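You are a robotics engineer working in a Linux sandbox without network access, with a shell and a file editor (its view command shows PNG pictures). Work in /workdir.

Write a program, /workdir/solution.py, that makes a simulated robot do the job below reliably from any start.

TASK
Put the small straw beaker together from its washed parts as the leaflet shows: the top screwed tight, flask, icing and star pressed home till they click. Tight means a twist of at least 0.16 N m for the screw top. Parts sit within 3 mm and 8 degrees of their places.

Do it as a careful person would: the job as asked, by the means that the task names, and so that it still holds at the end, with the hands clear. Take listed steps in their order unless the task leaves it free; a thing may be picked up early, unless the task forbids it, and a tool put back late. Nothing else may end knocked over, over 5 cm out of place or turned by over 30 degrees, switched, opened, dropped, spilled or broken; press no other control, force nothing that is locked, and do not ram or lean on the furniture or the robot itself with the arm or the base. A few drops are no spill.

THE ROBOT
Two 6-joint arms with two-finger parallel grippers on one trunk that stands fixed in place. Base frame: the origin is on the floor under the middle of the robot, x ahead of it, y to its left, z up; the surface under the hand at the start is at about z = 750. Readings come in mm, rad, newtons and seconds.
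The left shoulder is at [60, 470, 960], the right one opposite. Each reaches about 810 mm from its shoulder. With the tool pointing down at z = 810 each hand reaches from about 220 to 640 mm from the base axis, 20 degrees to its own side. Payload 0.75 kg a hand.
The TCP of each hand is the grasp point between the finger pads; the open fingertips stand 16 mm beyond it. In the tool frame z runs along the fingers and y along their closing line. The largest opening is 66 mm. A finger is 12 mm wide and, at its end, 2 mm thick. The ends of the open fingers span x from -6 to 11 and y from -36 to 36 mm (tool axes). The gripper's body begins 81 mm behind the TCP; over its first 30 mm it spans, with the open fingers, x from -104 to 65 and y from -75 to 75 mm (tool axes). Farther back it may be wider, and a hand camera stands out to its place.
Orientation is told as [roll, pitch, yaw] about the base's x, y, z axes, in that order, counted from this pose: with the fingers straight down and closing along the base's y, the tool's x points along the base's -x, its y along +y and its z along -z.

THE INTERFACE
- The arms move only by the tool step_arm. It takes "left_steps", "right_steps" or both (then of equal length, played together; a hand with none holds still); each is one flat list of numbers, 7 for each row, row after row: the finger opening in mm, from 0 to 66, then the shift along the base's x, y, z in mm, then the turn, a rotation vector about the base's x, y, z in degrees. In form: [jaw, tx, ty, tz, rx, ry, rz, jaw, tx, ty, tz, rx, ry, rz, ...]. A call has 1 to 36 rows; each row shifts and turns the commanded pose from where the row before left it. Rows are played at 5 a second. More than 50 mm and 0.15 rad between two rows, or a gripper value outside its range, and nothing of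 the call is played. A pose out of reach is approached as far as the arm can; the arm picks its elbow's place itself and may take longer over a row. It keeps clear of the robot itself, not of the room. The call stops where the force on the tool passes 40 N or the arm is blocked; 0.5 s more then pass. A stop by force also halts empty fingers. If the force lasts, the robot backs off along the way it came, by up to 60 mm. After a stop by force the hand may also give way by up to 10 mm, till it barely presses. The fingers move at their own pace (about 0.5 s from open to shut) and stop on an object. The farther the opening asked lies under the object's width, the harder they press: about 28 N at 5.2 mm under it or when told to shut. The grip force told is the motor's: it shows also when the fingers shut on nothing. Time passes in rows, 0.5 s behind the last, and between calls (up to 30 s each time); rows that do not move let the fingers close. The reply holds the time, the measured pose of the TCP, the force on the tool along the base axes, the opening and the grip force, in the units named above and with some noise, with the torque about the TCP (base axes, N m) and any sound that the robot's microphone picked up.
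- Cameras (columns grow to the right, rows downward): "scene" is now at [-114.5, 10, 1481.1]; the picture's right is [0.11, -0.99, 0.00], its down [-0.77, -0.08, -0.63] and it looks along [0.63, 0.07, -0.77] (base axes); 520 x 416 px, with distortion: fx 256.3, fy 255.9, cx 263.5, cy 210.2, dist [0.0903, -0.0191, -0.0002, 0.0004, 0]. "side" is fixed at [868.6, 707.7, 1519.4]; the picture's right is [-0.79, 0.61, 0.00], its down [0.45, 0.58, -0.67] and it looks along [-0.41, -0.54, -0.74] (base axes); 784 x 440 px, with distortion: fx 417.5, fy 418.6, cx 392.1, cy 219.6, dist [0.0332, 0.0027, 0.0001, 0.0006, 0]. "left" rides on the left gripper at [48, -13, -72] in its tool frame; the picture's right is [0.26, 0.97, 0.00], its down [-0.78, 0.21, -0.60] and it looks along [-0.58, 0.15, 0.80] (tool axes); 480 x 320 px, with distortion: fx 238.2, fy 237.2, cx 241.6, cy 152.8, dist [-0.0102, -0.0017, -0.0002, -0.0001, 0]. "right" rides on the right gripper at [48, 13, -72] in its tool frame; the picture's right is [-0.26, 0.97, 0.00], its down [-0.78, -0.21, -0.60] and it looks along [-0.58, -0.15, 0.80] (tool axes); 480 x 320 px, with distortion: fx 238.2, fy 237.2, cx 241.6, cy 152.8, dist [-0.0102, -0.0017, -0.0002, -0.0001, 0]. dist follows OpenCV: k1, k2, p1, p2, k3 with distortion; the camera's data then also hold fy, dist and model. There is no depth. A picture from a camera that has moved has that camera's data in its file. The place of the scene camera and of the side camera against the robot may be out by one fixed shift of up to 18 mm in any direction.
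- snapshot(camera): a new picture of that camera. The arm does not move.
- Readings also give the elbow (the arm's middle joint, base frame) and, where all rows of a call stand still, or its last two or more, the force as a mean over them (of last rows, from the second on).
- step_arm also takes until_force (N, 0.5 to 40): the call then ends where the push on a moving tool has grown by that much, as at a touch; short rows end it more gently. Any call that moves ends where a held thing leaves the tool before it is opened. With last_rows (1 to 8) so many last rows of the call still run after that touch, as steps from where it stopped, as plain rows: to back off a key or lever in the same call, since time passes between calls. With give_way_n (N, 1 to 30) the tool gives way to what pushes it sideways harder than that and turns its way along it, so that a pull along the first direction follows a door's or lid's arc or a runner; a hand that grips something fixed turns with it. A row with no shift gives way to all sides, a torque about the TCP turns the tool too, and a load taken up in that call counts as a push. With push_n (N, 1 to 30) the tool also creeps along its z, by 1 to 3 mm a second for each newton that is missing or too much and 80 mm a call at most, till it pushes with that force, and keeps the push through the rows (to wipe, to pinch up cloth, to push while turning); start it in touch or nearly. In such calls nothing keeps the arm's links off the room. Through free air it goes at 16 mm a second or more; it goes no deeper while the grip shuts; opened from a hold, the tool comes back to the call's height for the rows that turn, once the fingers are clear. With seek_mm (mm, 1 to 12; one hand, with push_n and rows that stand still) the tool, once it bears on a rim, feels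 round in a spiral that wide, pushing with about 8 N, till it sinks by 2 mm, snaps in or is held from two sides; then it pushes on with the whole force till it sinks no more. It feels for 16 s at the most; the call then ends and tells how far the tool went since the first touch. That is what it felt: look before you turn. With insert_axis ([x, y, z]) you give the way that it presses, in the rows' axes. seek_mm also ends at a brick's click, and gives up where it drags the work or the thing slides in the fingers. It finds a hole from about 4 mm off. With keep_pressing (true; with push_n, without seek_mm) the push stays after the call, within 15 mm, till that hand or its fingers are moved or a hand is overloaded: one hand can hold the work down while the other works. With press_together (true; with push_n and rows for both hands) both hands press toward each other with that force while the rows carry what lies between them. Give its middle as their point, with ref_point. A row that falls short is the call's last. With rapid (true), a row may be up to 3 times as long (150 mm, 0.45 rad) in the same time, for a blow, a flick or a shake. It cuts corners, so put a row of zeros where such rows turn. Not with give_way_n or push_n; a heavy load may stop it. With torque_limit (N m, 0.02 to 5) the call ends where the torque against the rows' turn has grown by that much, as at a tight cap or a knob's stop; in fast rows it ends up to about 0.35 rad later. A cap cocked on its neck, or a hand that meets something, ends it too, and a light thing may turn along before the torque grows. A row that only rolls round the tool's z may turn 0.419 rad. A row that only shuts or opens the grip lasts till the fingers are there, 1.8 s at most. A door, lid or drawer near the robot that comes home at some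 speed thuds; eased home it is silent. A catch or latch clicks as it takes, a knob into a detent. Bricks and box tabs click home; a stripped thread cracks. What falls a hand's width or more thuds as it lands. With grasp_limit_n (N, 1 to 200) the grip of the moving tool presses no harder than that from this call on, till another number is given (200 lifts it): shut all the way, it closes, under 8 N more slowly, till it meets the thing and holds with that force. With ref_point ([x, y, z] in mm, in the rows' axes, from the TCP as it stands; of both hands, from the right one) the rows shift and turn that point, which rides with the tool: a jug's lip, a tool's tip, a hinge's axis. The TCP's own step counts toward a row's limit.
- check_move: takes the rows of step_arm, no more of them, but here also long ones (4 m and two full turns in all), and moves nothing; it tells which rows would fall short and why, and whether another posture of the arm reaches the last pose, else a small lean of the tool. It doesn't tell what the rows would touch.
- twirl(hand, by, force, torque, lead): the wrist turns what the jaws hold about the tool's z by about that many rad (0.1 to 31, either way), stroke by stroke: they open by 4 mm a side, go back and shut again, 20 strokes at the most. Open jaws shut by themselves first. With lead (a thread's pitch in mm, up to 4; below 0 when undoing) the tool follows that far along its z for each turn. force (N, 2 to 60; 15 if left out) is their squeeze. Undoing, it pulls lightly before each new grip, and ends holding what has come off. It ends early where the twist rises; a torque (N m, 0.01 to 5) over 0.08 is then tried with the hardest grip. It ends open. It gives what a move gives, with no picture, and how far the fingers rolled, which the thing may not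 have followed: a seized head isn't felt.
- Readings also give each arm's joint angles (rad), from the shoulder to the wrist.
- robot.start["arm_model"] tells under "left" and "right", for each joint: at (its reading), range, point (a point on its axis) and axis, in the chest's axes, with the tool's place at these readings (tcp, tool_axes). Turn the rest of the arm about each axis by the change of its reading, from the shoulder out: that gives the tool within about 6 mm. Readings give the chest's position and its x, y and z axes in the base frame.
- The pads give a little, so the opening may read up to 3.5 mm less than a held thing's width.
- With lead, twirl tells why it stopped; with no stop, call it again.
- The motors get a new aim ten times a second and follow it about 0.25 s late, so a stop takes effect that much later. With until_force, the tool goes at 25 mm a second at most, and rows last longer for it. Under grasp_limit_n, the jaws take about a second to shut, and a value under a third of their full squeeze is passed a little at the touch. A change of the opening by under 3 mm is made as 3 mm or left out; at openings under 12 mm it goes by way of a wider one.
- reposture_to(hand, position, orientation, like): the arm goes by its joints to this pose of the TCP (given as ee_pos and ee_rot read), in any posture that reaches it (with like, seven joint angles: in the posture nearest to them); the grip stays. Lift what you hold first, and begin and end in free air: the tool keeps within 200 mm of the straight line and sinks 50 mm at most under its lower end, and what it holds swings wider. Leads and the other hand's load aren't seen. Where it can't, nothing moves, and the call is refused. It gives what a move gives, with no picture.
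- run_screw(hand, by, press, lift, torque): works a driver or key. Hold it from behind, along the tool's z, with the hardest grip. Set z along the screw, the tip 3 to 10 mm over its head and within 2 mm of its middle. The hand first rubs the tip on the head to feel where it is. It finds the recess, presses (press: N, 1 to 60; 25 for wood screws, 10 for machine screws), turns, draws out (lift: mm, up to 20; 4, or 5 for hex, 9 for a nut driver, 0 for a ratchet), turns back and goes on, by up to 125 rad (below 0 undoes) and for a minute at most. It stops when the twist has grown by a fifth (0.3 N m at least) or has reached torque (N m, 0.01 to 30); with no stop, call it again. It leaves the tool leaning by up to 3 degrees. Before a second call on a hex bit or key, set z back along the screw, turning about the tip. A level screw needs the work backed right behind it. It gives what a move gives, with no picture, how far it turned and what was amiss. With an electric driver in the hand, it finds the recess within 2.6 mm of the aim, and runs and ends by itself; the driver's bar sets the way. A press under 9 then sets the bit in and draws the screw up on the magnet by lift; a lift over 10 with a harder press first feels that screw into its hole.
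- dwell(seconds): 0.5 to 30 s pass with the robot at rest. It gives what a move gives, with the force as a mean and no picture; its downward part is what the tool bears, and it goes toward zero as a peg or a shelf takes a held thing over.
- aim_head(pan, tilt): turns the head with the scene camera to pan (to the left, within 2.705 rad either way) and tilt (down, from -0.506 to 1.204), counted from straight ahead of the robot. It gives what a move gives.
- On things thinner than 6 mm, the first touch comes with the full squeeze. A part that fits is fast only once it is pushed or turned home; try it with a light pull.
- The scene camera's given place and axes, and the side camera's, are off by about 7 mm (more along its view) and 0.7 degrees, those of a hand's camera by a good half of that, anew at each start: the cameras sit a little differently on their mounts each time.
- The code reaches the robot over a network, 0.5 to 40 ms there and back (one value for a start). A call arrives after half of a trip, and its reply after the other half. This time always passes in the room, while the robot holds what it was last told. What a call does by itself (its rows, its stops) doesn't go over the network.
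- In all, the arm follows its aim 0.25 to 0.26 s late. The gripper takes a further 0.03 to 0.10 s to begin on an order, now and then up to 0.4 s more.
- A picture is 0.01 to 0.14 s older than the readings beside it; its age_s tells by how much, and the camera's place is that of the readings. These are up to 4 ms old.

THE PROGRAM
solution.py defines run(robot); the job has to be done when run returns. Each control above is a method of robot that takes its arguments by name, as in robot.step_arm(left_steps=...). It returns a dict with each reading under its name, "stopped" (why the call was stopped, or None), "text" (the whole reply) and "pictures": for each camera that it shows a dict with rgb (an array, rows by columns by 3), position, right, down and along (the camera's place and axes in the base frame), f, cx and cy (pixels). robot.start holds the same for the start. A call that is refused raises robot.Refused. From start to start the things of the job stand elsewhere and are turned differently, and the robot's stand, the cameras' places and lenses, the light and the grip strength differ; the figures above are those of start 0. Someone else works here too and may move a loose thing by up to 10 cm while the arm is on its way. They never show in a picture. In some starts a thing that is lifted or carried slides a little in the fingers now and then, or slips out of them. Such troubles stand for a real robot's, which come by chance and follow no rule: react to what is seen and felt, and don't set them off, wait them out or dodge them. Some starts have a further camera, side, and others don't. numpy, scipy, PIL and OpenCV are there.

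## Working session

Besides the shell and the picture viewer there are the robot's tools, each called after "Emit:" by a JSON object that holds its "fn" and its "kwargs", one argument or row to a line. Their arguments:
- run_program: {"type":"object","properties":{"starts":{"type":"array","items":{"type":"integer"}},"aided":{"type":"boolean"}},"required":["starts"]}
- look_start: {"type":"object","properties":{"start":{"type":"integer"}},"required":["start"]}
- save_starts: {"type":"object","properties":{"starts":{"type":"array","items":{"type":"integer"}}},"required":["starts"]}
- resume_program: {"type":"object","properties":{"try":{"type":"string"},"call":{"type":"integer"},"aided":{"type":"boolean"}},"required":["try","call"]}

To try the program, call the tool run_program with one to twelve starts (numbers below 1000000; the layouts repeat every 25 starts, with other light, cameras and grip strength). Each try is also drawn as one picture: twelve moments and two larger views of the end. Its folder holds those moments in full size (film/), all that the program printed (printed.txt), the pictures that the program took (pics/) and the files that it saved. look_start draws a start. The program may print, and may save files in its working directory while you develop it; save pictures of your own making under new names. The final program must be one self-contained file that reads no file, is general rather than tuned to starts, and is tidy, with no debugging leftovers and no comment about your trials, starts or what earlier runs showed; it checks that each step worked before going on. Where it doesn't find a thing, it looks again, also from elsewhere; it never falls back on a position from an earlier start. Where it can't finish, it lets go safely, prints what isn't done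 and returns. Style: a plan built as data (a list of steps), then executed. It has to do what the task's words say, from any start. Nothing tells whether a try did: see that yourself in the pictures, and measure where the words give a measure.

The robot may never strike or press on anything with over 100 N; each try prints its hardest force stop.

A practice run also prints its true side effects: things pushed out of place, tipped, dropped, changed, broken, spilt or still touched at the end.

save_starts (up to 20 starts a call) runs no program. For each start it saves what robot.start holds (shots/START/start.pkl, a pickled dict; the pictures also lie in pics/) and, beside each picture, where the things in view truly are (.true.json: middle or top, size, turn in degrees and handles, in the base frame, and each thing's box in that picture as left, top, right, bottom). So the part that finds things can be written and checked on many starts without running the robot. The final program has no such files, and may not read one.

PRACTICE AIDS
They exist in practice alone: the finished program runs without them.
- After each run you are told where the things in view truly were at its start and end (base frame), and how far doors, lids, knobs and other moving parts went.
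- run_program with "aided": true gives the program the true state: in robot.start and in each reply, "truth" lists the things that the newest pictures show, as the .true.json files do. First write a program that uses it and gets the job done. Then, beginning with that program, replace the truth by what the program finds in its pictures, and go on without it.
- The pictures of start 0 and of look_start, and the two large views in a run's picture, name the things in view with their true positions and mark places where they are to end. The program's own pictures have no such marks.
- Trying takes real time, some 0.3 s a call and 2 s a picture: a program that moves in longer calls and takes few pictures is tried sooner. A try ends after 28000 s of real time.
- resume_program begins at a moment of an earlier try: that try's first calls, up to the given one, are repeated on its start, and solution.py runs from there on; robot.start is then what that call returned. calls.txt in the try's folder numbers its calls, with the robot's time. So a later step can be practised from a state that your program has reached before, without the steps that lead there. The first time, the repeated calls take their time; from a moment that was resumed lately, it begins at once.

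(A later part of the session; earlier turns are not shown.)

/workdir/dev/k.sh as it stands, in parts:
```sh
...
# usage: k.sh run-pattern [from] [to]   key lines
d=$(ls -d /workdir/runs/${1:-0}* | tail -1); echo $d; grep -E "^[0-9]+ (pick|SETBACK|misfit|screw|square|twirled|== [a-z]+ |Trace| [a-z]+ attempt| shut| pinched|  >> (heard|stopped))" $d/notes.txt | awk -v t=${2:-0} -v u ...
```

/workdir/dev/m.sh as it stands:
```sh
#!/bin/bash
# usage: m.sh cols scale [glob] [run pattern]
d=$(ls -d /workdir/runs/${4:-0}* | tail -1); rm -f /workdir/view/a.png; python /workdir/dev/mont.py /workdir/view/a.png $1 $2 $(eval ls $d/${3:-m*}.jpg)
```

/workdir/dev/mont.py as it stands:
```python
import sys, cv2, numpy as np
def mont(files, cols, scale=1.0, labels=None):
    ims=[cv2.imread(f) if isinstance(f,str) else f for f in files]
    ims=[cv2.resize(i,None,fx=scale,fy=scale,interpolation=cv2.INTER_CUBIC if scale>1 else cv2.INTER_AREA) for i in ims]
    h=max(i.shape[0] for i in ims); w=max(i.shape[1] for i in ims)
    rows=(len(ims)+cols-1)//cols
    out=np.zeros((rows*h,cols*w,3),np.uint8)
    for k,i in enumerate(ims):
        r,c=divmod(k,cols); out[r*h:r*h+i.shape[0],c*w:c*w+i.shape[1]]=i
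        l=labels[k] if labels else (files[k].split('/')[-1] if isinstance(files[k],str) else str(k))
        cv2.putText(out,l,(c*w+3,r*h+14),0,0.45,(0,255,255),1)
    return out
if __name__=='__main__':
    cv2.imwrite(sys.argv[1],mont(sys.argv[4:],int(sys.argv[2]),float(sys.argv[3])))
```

```bash
cd /workdir && for r in 020 021 023 024; do d=$(ls -d runs/$r* | head -1); echo "== $d"; cat $d/notes.txt | grep -vE "glide ahead|guess|  truth" | sed 's/np.float64//g; s/array//g; s/  */ /g' | cut -c1-190 | head -22; done; tail -12 runs/023_start0/solution.py
```

```text
== runs/020_start0
0 [ 0.41661219 0.27684352 -0.86590528]
391 m001 0.91 seal at [522.2 -28.7 772.3] tilt 0.3 d [ 0.1 -0.1 0.6] [ 0.1 -0.2 -0.7] sq 0.00 true-est [ 0.8 -1.3 -0.7] tilt 0
404 shut 39.6 force 13.9 at ((0.5093387817735946), ([-0.90869273, -2.06199006, -0.69172741]))
404 shut w 39.6 F 13.9 f [-2.6 -2.1 1. ] tip [524.6 -25.6 772.5] truth [524.0, -29.0, 775.0] 0 [772.0, 777.0]
404 up0 w 39.6 F 13.4 f [-0.1 0.9 -1.3] tip [523.5 -25.8 772.4] truth [523.0, -29.0, 775.0] 0 [772.0, 777.0]
405 up1 w 39.6 F 13.3 f [ 0.5 1.2 -1.8] tip [523.2 -26. 772.4] truth [522.0, -29.0, 775.0] 0 [772.0, 777.0]
406 up2 w 39.6 F 13.7 f [-0.7 -0.6 -1.6] tip [522.7 -26.2 773.3] truth [522.0, -30.0, 776.0] 1 [773.0, 779.0]
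407 >> stopped in row 1 (right hand): the held thing left the tool; the commanded pose is now the measured one
407 Traceback (most recent call last):
 File "solution.py", line 1472, in run
 arm.nudge(move.hold.grip.pad,2.5*Z); st(f'up{k}')
 ~~~~~~~~~^^^^^^^^^^^^^^^^^^^^^^^^^^
 File "solution.py", line 832, in nudge
 self.follow([self.aim + change + play], pace=20)
 ~~~~~~~~~~~^^^^^^^^^^^^^^^^^^^^^^^^^^^^^^^^^^^^^
 File "solution.py", line 816, in follow
 raise Setback(f"the {self.hand} arm was stopped: {reply['stopped']}")
<run_path>.Setback: the right arm was stopped: stopped in row 1 (right hand): the held thing left the tool; the commanded pose is now the measured one

407 end w 30.1 F 12.9 f [ 0.2 0.6 -0.7] tip [523.1 -26.1 776.7] truth [523.0, -29.0, 778.0] 0 [776.0, 781.0]
== runs/021_start0
0 [ 0.41661219 0.27684352 -0.86590528]
391 m001 0.94 seal at [522.3 -28.9 772.3] tilt 0.4 d [ 0.1 -0.2 0.5] [ 0.2 -0.3 -1.2] sq -0.00 true-est [ 0.7 -1.1 -0.7] tilt 0
404 shut 40.1 force 4.5 at ((-0.0983391947510721), ([-0.2401325 , 0.26016942, -0.02033989]))
404 shut w 40.1 F 4.5 f [-2.7 -3.9 1.1] tip [524.2 -28. 771.2] truth [524.0, -31.0, 775.0] 0 [772.0, 777.0]
407 >> stopped in row 2 (right hand): the held thing left the tool; the commanded pose is now the measured one
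407 up0 w 19.4 F 5.1 f [0.3 0.4 0. ] tip [525.3 -25.2 783.4] truth [528.0, -25.0, 779.0] 0 [776.0, 781.0]
408 up1 w 19.4 F 5.2 f [ 1.7 0.9 -2.1] tip [522.7 -27.6 782.4] truth [526.0, -28.0, 778.0] 0 [776.0, 781.0]
408 up2 w 19.4 F 4.9 f [ 0.8 -1. -1.9] tip [520.9 -28.3 791.2] truth [524.0, -29.0, 787.0] 1 [785.0, 790.0]
409 up3 w 19.4 F 5.5 f [-0.3 -0.4 -1.1] tip [520.5 -28.4 802.9] truth [524.0, -29.0, 799.0] 1 [796.0, 802.0]
410 up4 w 19.4 F 5.1 f [-1.5 0.2 -2.2] tip [520.7 -27.1 814.3] truth [525.0, -27.0, 811.0] 1 [808.0, 813.0]
420 wait w 19.4 F 4.7 f [ 0.7 0.4 -1.6] tip [522.6 -25.9 818.9] truth [526.0, -26.0, 815.0] 0 [813.0, 818.0]
422 15N w 17.8 F 13.1 f [ 1. 1.1 -0.8] tip [523.1 -25.3 820.1] truth [527.0, -26.0, 816.0] 0 [813.0, 819.0]
423 28N w 17.3 F 28.1 f [-0.6 0.8 -0.6] tip [522.9 -25.6 820.1] truth [527.0, -26.0, 816.0] 0 [813.0, 819.0]
== runs/023_start0
0 [ 0.41661219 0.27684352 -0.86590528]
391 m001 0.91 seal at [522.2 -28.9 772.3] tilt 0.3 d [ 0.1 -0.3 0.6] [ 0.2 -0.2 -1.6] sq 0.00 true-est [ 0.8 -1.1 -0.7] tilt 0
402 shut 39.4 force 27.8 at ((0.46089201786307166), ([ 0.08954797, -0.0310652 , 0.02094615]))
402 shut 200 40 w 39.4 F 27.8 tip [523.7 -27.8 771.7] truth [524.0, -30.0, 775.0] 1 [772.0, 778.0] board [556.0, -128.0, 791.0]
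404 >> stopped in row 2 (right hand): the held thing left the tool; the commanded pose is now the measured one
404 up w 0.0 F 21.9 tip [519.5 -31. 798.4] truth [521.0, -22.0, 776.0] 32 [761.0, 790.0] board [555.0, -129.0, 791.0]
410 up2 w 0.0 F 22.1 tip [523.8 -27.3 790.9] truth [524.0, -20.0, 772.0] 35 [754.0, 789.0] board [555.0, -129.0, 791.0]
415 back w 59.8 F 0.1 tip [512.8 -34.4 809.7] truth [524.0, -20.0, 772.0] 35 [754.0, 789.0] board [555.0, -129.0, 791.0]
430 shut 32.2 force 27.9 at ((-0.5578035169160455), ([ 0.98078642, -0.59472949, 0.17799135]))
430 Traceback (most recent call last):
 File "solution.py", line 1513, in run
 move.hold.grip.squeeze=force; job.close_on(arm,tool,move); st(f'shut {force} {pace}')
 ~~~~~~~~~~~~^^^^^^^^^^^^^^^
 File "solution.py", line 1187, in close_on
 raise Setback("the fingers missed")
<run_path>.Setback: the fingers missed

430 end w 32.2 F 27.9 tip [523.1 -27.1 770.6] truth [526.0, -25.0, 778.0] 73 [757.0, 799.0] board [555.0, -129.0, 791.0]
== runs/024_start0
393 m001 0.95 seal at [522.8 -28.8 772.1] tilt 0.4 d [ 0.6 -0.2 0.3] [ 0.1 -0.4 0. ] sq 0.00 true-est [ 0.3 -1.2 -0.5] tilt 0
408 met at 2.6 push 10.4 free 2.1
408 touch 2.6 w 12.4 F 0.0 f [1.6 3.1 2.2] tip [509.9 -13.3 778.3] truth [523.0, -30.0, 774.0] 0 [772.0, 777.0] board [555.0, -128.0, 791.0]
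409 half w 4.9 F 0.0 f [1.1 1.8 4. ] tip [511.2 -14.8 778.1] truth [524.0, -30.0, 774.0] 0 [772.0, 777.0] board [555.0, -128.0, 791.0]
411 down w 4.9 F 0.1 f [-3.3 -3. 10.1] tip [511.4 -14.7 777.9] truth [524.0, -30.0, 774.0] 0 [772.0, 777.0] board [555.0, -128.0, 791.0]
412 shut w 2.0 F 28.2 f [-3.1 -2.2 8.6] tip [511.7 -13.7 777. ] truth [524.0, -30.0, 775.0] 1 [772.0, 778.0] board [556.0, -128.0, 791.0]
418 up w 2.0 F 28.4 f [-1.4 -1.7 -0.7] tip [512. -13.3 794.6] truth [525.0, -29.0, 792.0] 1 [789.0, 795.0] board [555.0, -129.0, 791.0]
418 m007 0.96 seal at [525. -26.7 789.5] tilt 1.2 d [-2.4 0.2 2.1] [-0. -0.8 0.1] sq -0.04 true-est [ 0. -2.3 0.1] tilt 1
434 m008 0.90 seal at [520.7 -31.8 772.3] tilt 0.7 d [-2.1 -3. 0.3] [-0.6 -0.1 -1.2] sq 0.00 true-est [ 1.3 -0.2 -0.7] tilt 0
447 met at 3.0 push 5.0 free 0.9
447 touch 3.0 w 12.8 F 0.0 f [1.6 1.7 1.3] tip [508.6 -16. 778.4] truth [522.0, -32.0, 774.0] 0 [772.0, 777.0] board [555.0, -129.0, 791.0]
448 half w 5.6 F 1.0 f [1.4 1. 3. ] tip [509.3 -16.4 778.2] truth [522.0, -32.0, 774.0] 0 [772.0, 777.0] board [555.0, -129.0, 791.0]
450 down w 5.4 F 0.3 f [-3. -3.2 8.1] tip [509.6 -16.5 778.1] truth [522.0, -32.0, 774.0] 0 [772.0, 777.0] board [555.0, -129.0, 791.0]
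451 shut w 2.0 F 28.3 f [-1.3 -1.3 6.8] tip [509.9 -15.9 777.4] truth [523.0, -32.0, 775.0] 1 [772.0, 777.0] board [555.0, -129.0, 791.0]
455 up w 2.0 F 27.3 f [ 2.7 2.7 -0.9] tip [510.7 -15.4 795.9] truth [524.0, -31.0, 793.0] 1 [790.0, 796.0] board [554.0, -129.0, 791.0]
455 m014 0.97 seal at [524. -28.6 790.4] tilt 1.7 d [-4.1 0.3 1.9] [-0.6 -1.7 0.3] sq -0.04 true-est [-0.9 -3.3 0.2] tilt 1
474 m015 0.95 seal at [519.4 -32.4 772.3] tilt 1.3 d [-1.3 -0.6 0. ] [-0.6 -0. -1.2] sq 0.00 true-est [ 0.7 -0.7 -0.7] tilt 0
489 met at 2.5 push 4.9 free 0.7
489 touch 2.5 w 12.8 F 0.1 f [-2.2 -1.8 1.4] tip [506. -17.5 778.2] truth [520.0, -33.0, 774.0] 0 [772.0, 777.0] board [554.0, -129.0, 791.0]
490 half w 5.2 F 0.0 f [-1.6 -1.7 0.9] tip [507.5 -19.2 778.4] truth [521.0, -33.0, 774.0] 0 [772.0, 777.0] board [554.0, -129.0, 791.0]
492 down w 5.2 F 0.0 f [-3.4 -1.4 5.4] tip [509.4 -18.1 778.1] truth [521.0, -33.0, 774.0] 0 [772.0, 777.0] board [554.0, -129.0, 791.0]
493 shut w 2.0 F 28.4 f [-1.8 -0.4 3.9] tip [509.2 -17.4 777.4] truth [522.0, -33.0, 775.0] 4 [771.0, 779.0] board [555.0, -130.0, 791.0]
    tool=steadied(seen,body.pose)@inverse(move.hold.pose); pad=move.hold.grip.pad
    for force,pace in ((200,40),(200,8),(14,40),(200,3)):
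        move.hold.grip.squeeze=force; job.close_on(arm,tool,move); st(f'shut {force} {pace}')
        arm.nudge(pad,1.0*Z)
        try: arm.follow([arm.solve(shifted(arm.links(arm.aim)[0],36*Z))],pace=pace,rest=1)
        except Setback: pass
        st('up')
        arm.glide(shifted(tool,20*Z),Z,pad,within=3); st('up2')
        if arm.posture.width>10:
            arm.glide(shifted(tool,6*Z),-Z,pad,within=.6)
        arm.set_jaw(60); arm.glide(backed_off(tool,40),-way_in(tool),pad,within=5); st('back')
  except Exception: note(traceback.format_exc()); st('end')
```

```bash
cd /workdir && ls runs/021_start0/*.jpg runs/017_start0/*.jpg | tail -20; dev/m.sh 3 0.6 'm00{2,3,8}*' 021_start0
```

```text
runs/017_start0/m016_1_collar.jpg
runs/017_start0/m017_0_sieve.jpg
runs/017_start0/m018_0_sieve.jpg
runs/017_start0/m021_0_sieve.jpg
runs/017_start0/m021_1_sieve.jpg
runs/017_start0/m021_2_sieve.jpg
runs/017_start0/m022_in.jpg
runs/017_start0/m024_0_sieve.jpg
runs/017_start0/m024_1_sieve.jpg
runs/017_start0/m025_0_seal.jpg
runs/021_start0/m001_0_seal.jpg
runs/021_start0/m002_shut.jpg
runs/021_start0/m003_up0.jpg
runs/021_start0/m004_up1.jpg
runs/021_start0/m005_up2.jpg
runs/021_start0/m006_up3.jpg
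runs/021_start0/m007_up4.jpg
runs/021_start0/m008_wait.jpg
runs/021_start0/m009_15N.jpg
runs/021_start0/m010_28N.jpg
```

View /workdir/view/a.png

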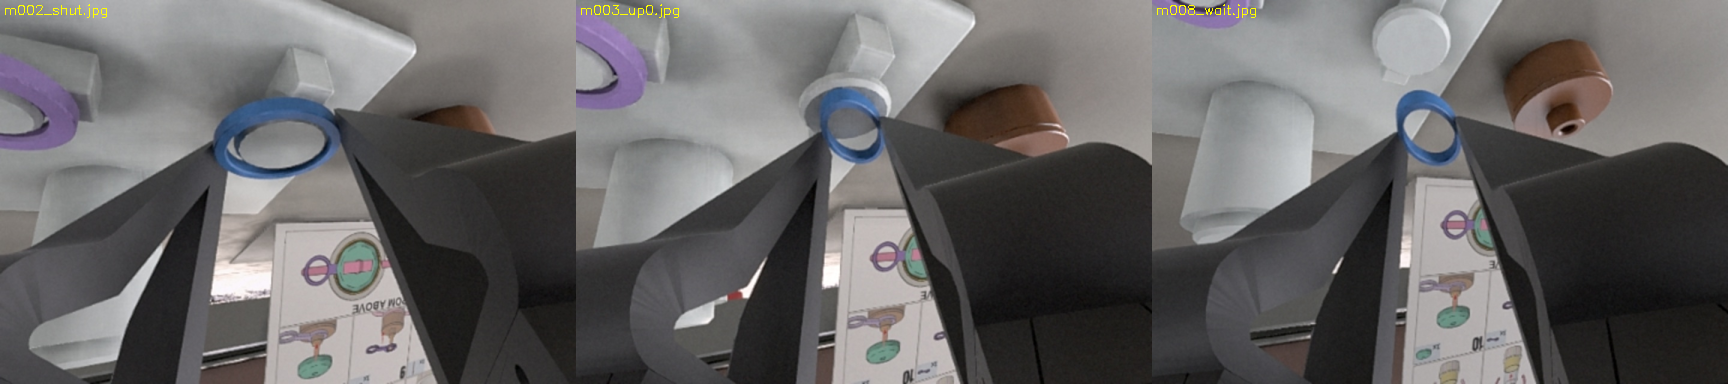

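```bash
cd /workdir; ls; ls dev runs | tail -80; wc -l src/*.py
```

```text
dev
pics
runs
shots
solution.py
src
start0
view
run_dev.py
sd.py
shapes.py
sv.py
t1.py
t2.py
t3.py
top.py
tri.py
truth.py
v1.py
v2.py
x_band.py
x_fric.py
x_hull.py
x_seal.py
x_sieve.py
x_survey.py
zoom.py

runs:
003_start1
004_start3
005_start0
006_start0
006_start18
006_start25
007_start0
008_start0
009_start0
010_start0
011_start0
012_start0
013_start0
014_start0
015_start0
016_start0
017_start0
018_start0
018_start18
019_start0
020_start0
021_start0
022_start0
023_start0
024_start0
025_start0
026_start0
027_start0
028_start0
029_start0
030_start0
031_start0
032_start0
033_start0
034_start0
035_start101
035_start102
035_start103
036_start104
036_start105
036_start106
036_start107
036_start108
036_start109
036_start110
036_start111
036_start112
036_start113
036_start114
037_start110
038_start101
038_start102
038_start104
039_start110
040_start102
040_start103
040_start105
040_start123
041_start123
   190 src/a_geom.py
   163 src/b_parts.py
   336 src/c_vision.py
   239 src/d_find.py
   356 src/e_motion.py
   129 src/f_grasp.py
   733 src/g_job.py
  2146 total
```

```bash
cd /workdir; cat src/a_geom.py src/b_parts.py
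```

```text
"""Puts the small straw beaker together from its washed parts, as the leaflet shows.

Both hand cameras survey the table. Fitting models of the parts to these pictures finds the parts
and calibrates the arms. Each part is then picked, measured in the hand, lined up over the beaker
by sight, set down by feel and checked. Lengths are in mm, angles in rad.
"""
import itertools
from dataclasses import dataclass, replace

import cv2
import numpy as np
from scipy.spatial import cKDTree
from scipy.spatial.transform import Rotation

# ---------------------------------------------------------------- geometry and kinematics

TABLE = 750.0
X, Y, Z = np.eye(3)
DEG = np.pi / 180
HANDS = ("left", "right")
OTHER = {"left": "right", "right": "left"}
SIDE = {"left": 1, "right": -1}
SHOULDER = {hand: np.array([60.0, 470.0 * SIDE[hand], 960.0]) for hand in HANDS}
UPPER_ARM, FOREARM, HAND_LENGTH = np.array([59.55, 0.0, 300.0]), 300.0, 199.8
JOINT_LOW = np.array([-3.054, -1.815, 0.035, -3.054, -1.832, -3.054])
JOINT_HIGH = np.array([3.054, 1.221, 3.106, 3.054, 2.199, 3.054])
TOOL_DOWN = np.diag([-1.0, 1.0, -1.0])
OPEN = 66.0


def unit(v):
    return np.asarray(v, float) / np.linalg.norm(v)


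def turn(rotvec):
    return cv2.Rodrigues(np.asarray(rotvec, float))[0]


def rotvec_of(rotation):
    return Rotation.from_matrix(rotation).as_rotvec()


def wrap(angle, period=2 * np.pi):
    return (angle + period / 2) % period - period / 2


def heading(v):
    return np.arctan2(v[1], v[0])


def angle_between(a, b):
    return np.arccos(np.clip(np.dot(unit(a), unit(b)), -1, 1))


def swing(a, b):
    """The smallest rotation that takes direction a to direction b."""
    axis = np.cross(a, b)
    return turn(axis / (np.linalg.norm(axis) + 1e-12) * angle_between(a, b))


def frame(position=(0, 0, 0), rotation=np.eye(3)):
    pose = np.eye(4)
    pose[:3, :3], pose[:3, 3] = rotation, position
    return pose


def inverse(pose):
    return np.linalg.inv(pose)


def shifted(pose, shift):
    return frame(pose[:3, 3] + shift, pose[:3, :3])


def apply(pose, points):
    return np.asarray(points, float) @ pose[:3, :3].T + pose[:3, 3]


def blend(a, b, share):
    rotation = turn(share * rotvec_of(b[:3, :3] @ a[:3, :3].T)) @ a[:3, :3]
    return frame(a[:3, 3] + share * (b[:3, 3] - a[:3, 3]), rotation)


def tool_rotation(yaw, lean=0.0):
    """Fingers down and closing level, their tips leaning toward the heading yaw."""
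    return turn(yaw * Z) @ turn(-lean * Y) @ TOOL_DOWN


def forward(hand, q):
    """The tool's pose, the elbow and the wrist at the joint angles q."""
    spin = -SIDE[hand] * Z
    rotation = turn(q[0] * spin) @ turn(q[1] * Y)
    elbow = SHOULDER[hand] + rotation @ UPPER_ARM
    rotation = rotation @ turn(q[2] * Y)
    wrist = elbow + FOREARM * rotation[:, 2]
    rotation = rotation @ turn(q[3] * spin) @ turn(q[4] * Y) @ turn(q[5] * spin)
    return frame(wrist + HAND_LENGTH * rotation[:, 2], rotation), elbow, wrist


def joints_for(hand, pose):
    """Joint angles for a tool pose with the elbow up; None where the wrist is out of reach."""
    wrist = pose[:3, 3] - HAND_LENGTH * pose[:3, 2] - SHOULDER[hand]
    length, crook = np.linalg.norm(UPPER_ARM), np.arctan2(UPPER_ARM[0], UPPER_ARM[2])
    cosine = (wrist @ wrist - length ** 2 - FOREARM ** 2) / (2 * length * FOREARM)
    if abs(cosine) >= 1:
        return None
    bend, waist = np.arccos(cosine), heading(wrist)
    shoulder = (np.arctan2(np.hypot(*wrist[:2]), wrist[2]) - crook
                - np.arctan2(FOREARM * np.sin(bend), length + FOREARM * cosine))
    rest = (turn(waist * Z) @ turn((shoulder + bend + crook) * Y)).T @ pose[:3, :3]
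    sign = -SIDE[hand]
    return np.array([sign * waist, shoulder, bend + crook, sign * heading(rest[:, 2]),
                     np.arccos(np.clip(rest[2, 2], -1, 1)), sign * np.arctan2(rest[2, 1], -rest[2, 0])])


# ---------------------------------------------------------------- meshes


def skin(rings, closed=False):
    """Triangles over a row of vertex rings; the ends are capped unless the row closes on itself."""
    rings = np.asarray(rings, float)
    count, size = rings.shape[:2]
    vertices, faces = rings.reshape(-1, 3), []
    for i, j in itertools.product(range(count - 1 + closed), range(size)):
        a, b = i * size + j, i * size + (j + 1) % size
        c, d = (i + 1) % count * size + (j + 1) % size, (i + 1) % count * size + j
        faces += [(a, b, c), (a, c, d)]
    if not closed:
        last, centre = (count - 1) * size, len(vertices)
        vertices = np.vstack([vertices, rings[0].mean(0), rings[-1].mean(0)])
        for j in range(size):
            faces += [(centre, (j + 1) % size, j), (centre + 1, last + j, last + (j + 1) % size)]
    faces = np.array(faces)
    return vertices, faces if np.linalg.det(vertices[faces]).sum() > 0 else faces[:, ::-1]


def lathe(profile, hollow=True, at=(0, 0), sides=40):
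    """A turned body from (radius, height) points; a hollow one's profile is its wall's section."""
    angles = np.arange(sides) * 2 * np.pi / sides
    return skin([np.c_[at[0] + r * np.cos(angles), at[1] + r * np.sin(angles), np.full(sides, z)]
                 for r, z in profile], hollow)


def ring(inner, outer, low, high, at=(0, 0)):
    return lathe([(inner, low), (outer, low), (outer, high), (inner, high)], at=at)


def box(low, high):
    corners = [(low[0], low[1]), (high[0], low[1]), (high[0], high[1]), (low[0], high[1])]
    return skin([[(x, y, z) for x, y in corners] for z in (low[2], high[2])])


def tube(path, radius):
    """A round bar along (x, z) points."""
    path = np.array([(x, 0.0, z) for x, z in path])
    angles = np.arange(12)[:, None] * np.pi / 6
    return skin([point + radius * (np.cos(angles) * Y + np.sin(angles) * np.cross(unit(along), Y))
                 for point, along in zip(path, np.gradient(path, axis=0))])


class Mesh:
    """Closed pieces of triangles, with each edge's two faces."""

    def __init__(self, *pieces):
        starts = np.cumsum([0] + [len(vertices) for vertices, _ in pieces])
        self.vertices = np.vstack([vertices for vertices, _ in pieces])
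        self.faces = np.vstack([faces + start for (_, faces), start in zip(pieces, starts)])
        corners = self.vertices[self.faces]
        normals = np.cross(corners[:, 1] - corners[:, 0], corners[:, 2] - corners[:, 0])
        self.areas = np.linalg.norm(normals, axis=1) / 2
        self.normals = normals / (2 * self.areas[:, None] + 1e-12)
        self.middles = corners.mean(1)
        pairs = np.sort(np.stack([self.faces, np.roll(self.faces, -1, 1)], 2).reshape(-1, 2), 1)
        order = np.lexsort(pairs.T)
        self.edges, self.sides = pairs[order[::2]], order.reshape(-1, 2) // 3
        self.sharp = (self.normals[self.sides[:, 0]] * self.normals[self.sides[:, 1]]).sum(1) < 0.6
        self.centre = (self.vertices.min(0) + self.vertices.max(0)) / 2
        self.radius = np.linalg.norm(self.vertices - self.centre, axis=1).max()

    def facing(self, eye):
        return ((eye - self.middles) * self.normals).sum(1) > 0

    def cloud(self, spacing):
        """Points all over the surface, about that far apart."""
        random = np.random.default_rng(0)
        count = int(8 * self.areas.sum() / spacing ** 2)
        faces = random.choice(len(self.faces), count, p=self.areas / self.areas.sum())
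        points = (random.dirichlet([1, 1, 1], count)[:, :, None] * self.vertices[self.faces[faces]]).sum(1)
        points = np.vstack([self.vertices, points])
        return points[np.unique(np.round(points / spacing), axis=0, return_index=True)[1]]


# ---------------------------------------------------------------- the things of the job


@dataclass
class Grip:
    """Where the fingers meet a part: at a height and aside along its x, with their tips depth beyond.

    They close across its axis, from any of the spins round it and leans from it (in degrees), unless canted about its y.
    closing moves the point along the closing line, to take a wall; corner moves it across the fingertip.
    """
    height: float
    width: float
    depth: float
    squeeze: float
    spins: tuple = tuple(range(0, 360, 10))
    aside: float = 0.0
    closing: float = 0.0
    leans: tuple = tuple(range(-170, 181, 10))
    corner: float = 0.0
    cant: float = 0.0
    cost: float = 0.0

    @property
    def pad(self):
        return np.array([FINGER_MIDDLE + self.corner, 0, FINGER_TIP - self.depth])


@dataclass
class Part:
    """A thing's shape about its own axis, z, and how it looks, lies and may be held.

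    grips are good for fitting it, shifting ones only for moving it about on the table.
    """
    name: str
    mesh: Mesh
    colour: complex = None
    stands_out: callable = None
    rests: tuple = (0,)
    grips: tuple = ()
    shifting: tuple = ()
    crown: Grip = None
    symmetry: float = 0.0
    clear: bool = False
    soft: bool = False
    rim: tuple = None
    trusted: callable = lambda points: np.ones(len(points), bool)

    def __post_init__(self):
        self.cloud = self.mesh.cloud(max(2.0, self.mesh.radius / 30))
        self.sparse = self.mesh.cloud(max(5.0, self.mesh.radius / 9))


def chroma(rgb):
    """Hue and saturation as one complex number."""
    red, green, blue = np.moveaxis(np.asarray(rgb, np.float32), -1, 0)
    light = (red + green + blue) / 3 + 15
    return (red - (green + blue) / 2) / light + 0.866j * (green - blue) / light


def brightness(rgb):
    return np.log(rgb.sum(-1) + 30)


def darkness(rgb):
    return -brightness(rgb)


def blueness(rgb):
    return 2.5 * (np.log(rgb[..., 2] + 15) - np.log(rgb[..., 0] + 15))


def finger_mesh(side):
    sections = [(17.8, -1.6, 8.4, 0, 1.5), (-32, -19.1, 18.2, 4.6, 23.3), (-44, -29, 29, 5, 28), (-58, -29, 29, 5, 28)]
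    return Mesh(skin([[(back, side * inner, z), (front, side * inner, z), (front, side * outer, z),
                       (back, side * outer, z)] for z, back, front, inner, outer in sections]))


def collar_mesh():
    handle = np.array([(30, 1), (49.5, -0.3), (56.2, -6.5), (61.8, -26), (61.4, -32.2), (54.8, -46.8), (50.5, -56)])
    return Mesh(ring(21.5, 28, 0, 4.8), tube(handle, 4.2), tube(handle * [-1, 1], 4.2))


def icing_mesh():
    angles = np.arange(40) * np.pi / 20
    profile = [(4, 0, 0), (24.4, 0, 0.6), (26.2, 1.9, 0.6), (26.2, 9, 0.6), (21.7, 14.8, 0.4), (10, 17, 0), (4, 17.5, 0)]
    return Mesh(skin([np.c_[(r + wave * np.cos(8 * angles))[:, None] * np.c_[np.cos(angles), np.sin(angles)],
                            np.full(40, z)] for r, z, wave in profile], closed=True))


def star_mesh():
    angles, radii = np.arange(10) * np.pi / 5, np.tile([20, 12.1], 5)
    faces = [np.c_[radii * np.sin(angles), np.full(10, y), 37.5 + radii * np.cos(angles)] for y in (-5.3, 5.3)]
    return Mesh(skin(faces), ring(4.2, 7.5, 0, 26.6))


def board_mesh():
    return Mesh(box((-130, -75, 0), (130, 75, 8)), ring(4.5, 8, 7, 55, (95, 45)),
                box((-101, -64, 7), (-89, -16, 22)), lathe([(15, 21), (15, 26.5)], False, (-95, -40)),
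                box((-41, -46, 7), (36, -34, 22)), lathe([(8, 21), (8, 26.5)], False, (-25, -40)),
                lathe([(23, 7), (23, 76), (20, 76), (20, 82)], False, (-35, 35)),
                lathe([(3, 7), (3, 28)], False, (95, -40), 12))


def leaflet_mesh():
    return Mesh(skin([[(x, 0, 0), (x, 147, 265), (x, 149, 264), (x, 2, 0)] for x in (-210, 210)]))


def crown(height, opening, spins=Grip.spins):
    """Fingertips that far apart, just over a face at that height that they can press on."""
    return Grip(height + 3, opening, 0, 0, spins, leans=(0, 10, 20, 30))


FINE = tuple(range(-175, 181, 5))
ALONG, ACROSS, NEARLY_ACROSS = (90, 270), (0, 180), (0, 15, 30, 150, 165, 180, 195, 210, 330, 345)
PARTS = {part.name: part for part in [
    Part("boot", Mesh(lathe([(28, 0), (32, 0), (36, 35.3), (28, 35.3)])), stands_out=brightness,
         grips=[Grip(28, 8, 6, 10, closing=31.5)], soft=True, rim=(32, 35.3)),
    Part("flask", Mesh(lathe([(25.8, 0), (25.8, 107.5), (20.3, 108.6), (20.3, 133), (17.5, 133), (17.5, 113)], False)),
         stands_out=blueness, rests=(90, 0), grips=[Grip(75, 52, 12, 40), Grip(92, 52, 12, 40, cost=1)],
         shifting=[Grip(height, 52, 12, 40, cost=1) for height in (20, 50)], crown=crown(133, 36.5), clear=True),
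    Part("band", Mesh(ring(27, 30, 0, 31.6)), chroma((170, 150, 25)), rests=(0, 90),
         grips=[Grip(29, 3, 3, 20, closing=28.5)], crown=crown(31.6, 55)),
    Part("collar", collar_mesh(), chroma((215, 115, 160)), rests=(0, 68, 180), symmetry=np.pi,
         grips=[Grip(2.4, 56, 5, 15, NEARLY_ACROSS), Grip(2.4, 56, 5, 20, (45, 60, 120, 135, 225, 240, 300, 315), cost=1)],
         shifting=[Grip(height, 8.4, depth, 25, spins, side * aside, cost=5 - depth / 2) for side in (-1, 1) for depth in (6, 3)
                   for height, aside, spins in ((-29, 61.6, range(0, 360, 20)), (0.2, 42, ACROSS))],
         crown=crown(4.8, 47, NEARLY_ACROSS)),
    Part("sieve", Mesh(lathe([(14.6, 0), (16.1, 2.8), (16.1, 95.8), (20.4, 95.8), (20.4, 97.6), (16.3, 97.6),
                              (16.3, 101), (14.4, 101), (14.4, 80)], False)),
         chroma((190, 45, 40)), rests=(0, 87, 180), grips=[Grip(96.7, 41, 3, 12)], crown=crown(97.6, 35)),
    Part("seal", Mesh(ring(16.9, 20.4, 0, 4.8)), chroma((45, 100, 185)),
         grips=[Grip(8.2, 3.5, 0, 200, closing=20, leans=(30,), corner=4.1)]),
    Part("top", Mesh(lathe([(22, 0), (27.1, 0), (27.1, 27.4), (8.8, 27.4), (8.8, 39), (4, 39), (4, 24), (22, 24)])),
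         chroma((135, 75, 42)), rests=(0, 90, 155), grips=[Grip(17, 54, 8, 20)]),
    Part("straw", Mesh(lathe([(3.5, 0), (3.5, 106.5), (7.3, 106.5), (7.3, 109.7), (3.5, 109.7), (3.5, 139)],
                             False, sides=20)),
         chroma((180, 100, 22)), rests=(88,), grips=[Grip(126, 7, 5, 8), Grip(126, 7, 2, 8, cost=1), Grip(126, 7, 0, 8, cost=3)], crown=crown(109.7, 10),
         soft=True),
    Part("loop", Mesh(ring(10, 15, 0, 4.2), ring(11, 15, 0, 4.2, (48, 0)), box((12, -5, 0.01), (35.5, 5, 4.19))),
         chroma((135, 90, 190)), symmetry=2 * np.pi, crown=crown(4.2, 23, ACROSS), soft=True,
         grips=[Grip(2.1, 30, 4, 10, ACROSS, aside=48), Grip(2.6, 30, 1.4, 10, ACROSS, aside=48, cost=2)]),
    Part("icing", icing_mesh(), chroma((110, 190, 175)), rests=(0, 180), symmetry=np.pi / 4,
         grips=[Grip(5.5, 52, 3.5, 40)], crown=crown(17.2, 16)),
    Part("star", star_mesh(), chroma((215, 115, 160)), rests=(93,), symmetry=np.pi,
         grips=[Grip(38, 40, depth, 40, ALONG, cost=(3 - depth) / 2) for depth in (3, 1.5, 0)], crown=crown(55.6, 19, ALONG),
         shifting=[Grip(height, width, depth, 20, ALONG, leans=FINE, cant=cant, cost=2.5 - depth / 2 + dearer)
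                   for height, width, cants, dearer in ((38, 40, range(-40, 41, 10), 0), (38, 40, (-57, -50, 50, 57), 1),
                                                        (11, 15, [0], 0), (29, 58, range(70, 111, 10), 1))
                   for cant in cants for depth in (2.5, 0)]),
    Part("board", board_mesh(), stands_out=brightness, symmetry=2 * np.pi),
    Part("leaflet", leaflet_mesh(), stands_out=brightness, symmetry=2 * np.pi),
]}
BOARD_HALF, BOARD_THICKNESS = np.array([130, 75]), 8
ON_BOARD = {"seal": frame((-95, -40, 22)), "loop": frame((-25, -40, 22)), "straw": frame((95, 45, 8))}

FINGER_TIP, FINGER_MIDDLE = 17.8, 3.4
HAND_BOXES = np.array([[(-37, -75, -125), (37, 75, -81)], [(30, -35, -115), (65, 35, -78)],
                       [(-105, -35, -190), (0, 35, -86)], [(-35, -40, -235), (35, 40, -111)]], float)
HAND_PIECES = {side: Part("finger", finger_mesh(side), stands_out=darkness, trusted=lambda points: points[:, 2] > -20)
               for side in (-1, 1)}
HAND_PIECES[0] = Part("gripper", Mesh(*(box(*corners) for corners in HAND_BOXES)))
```

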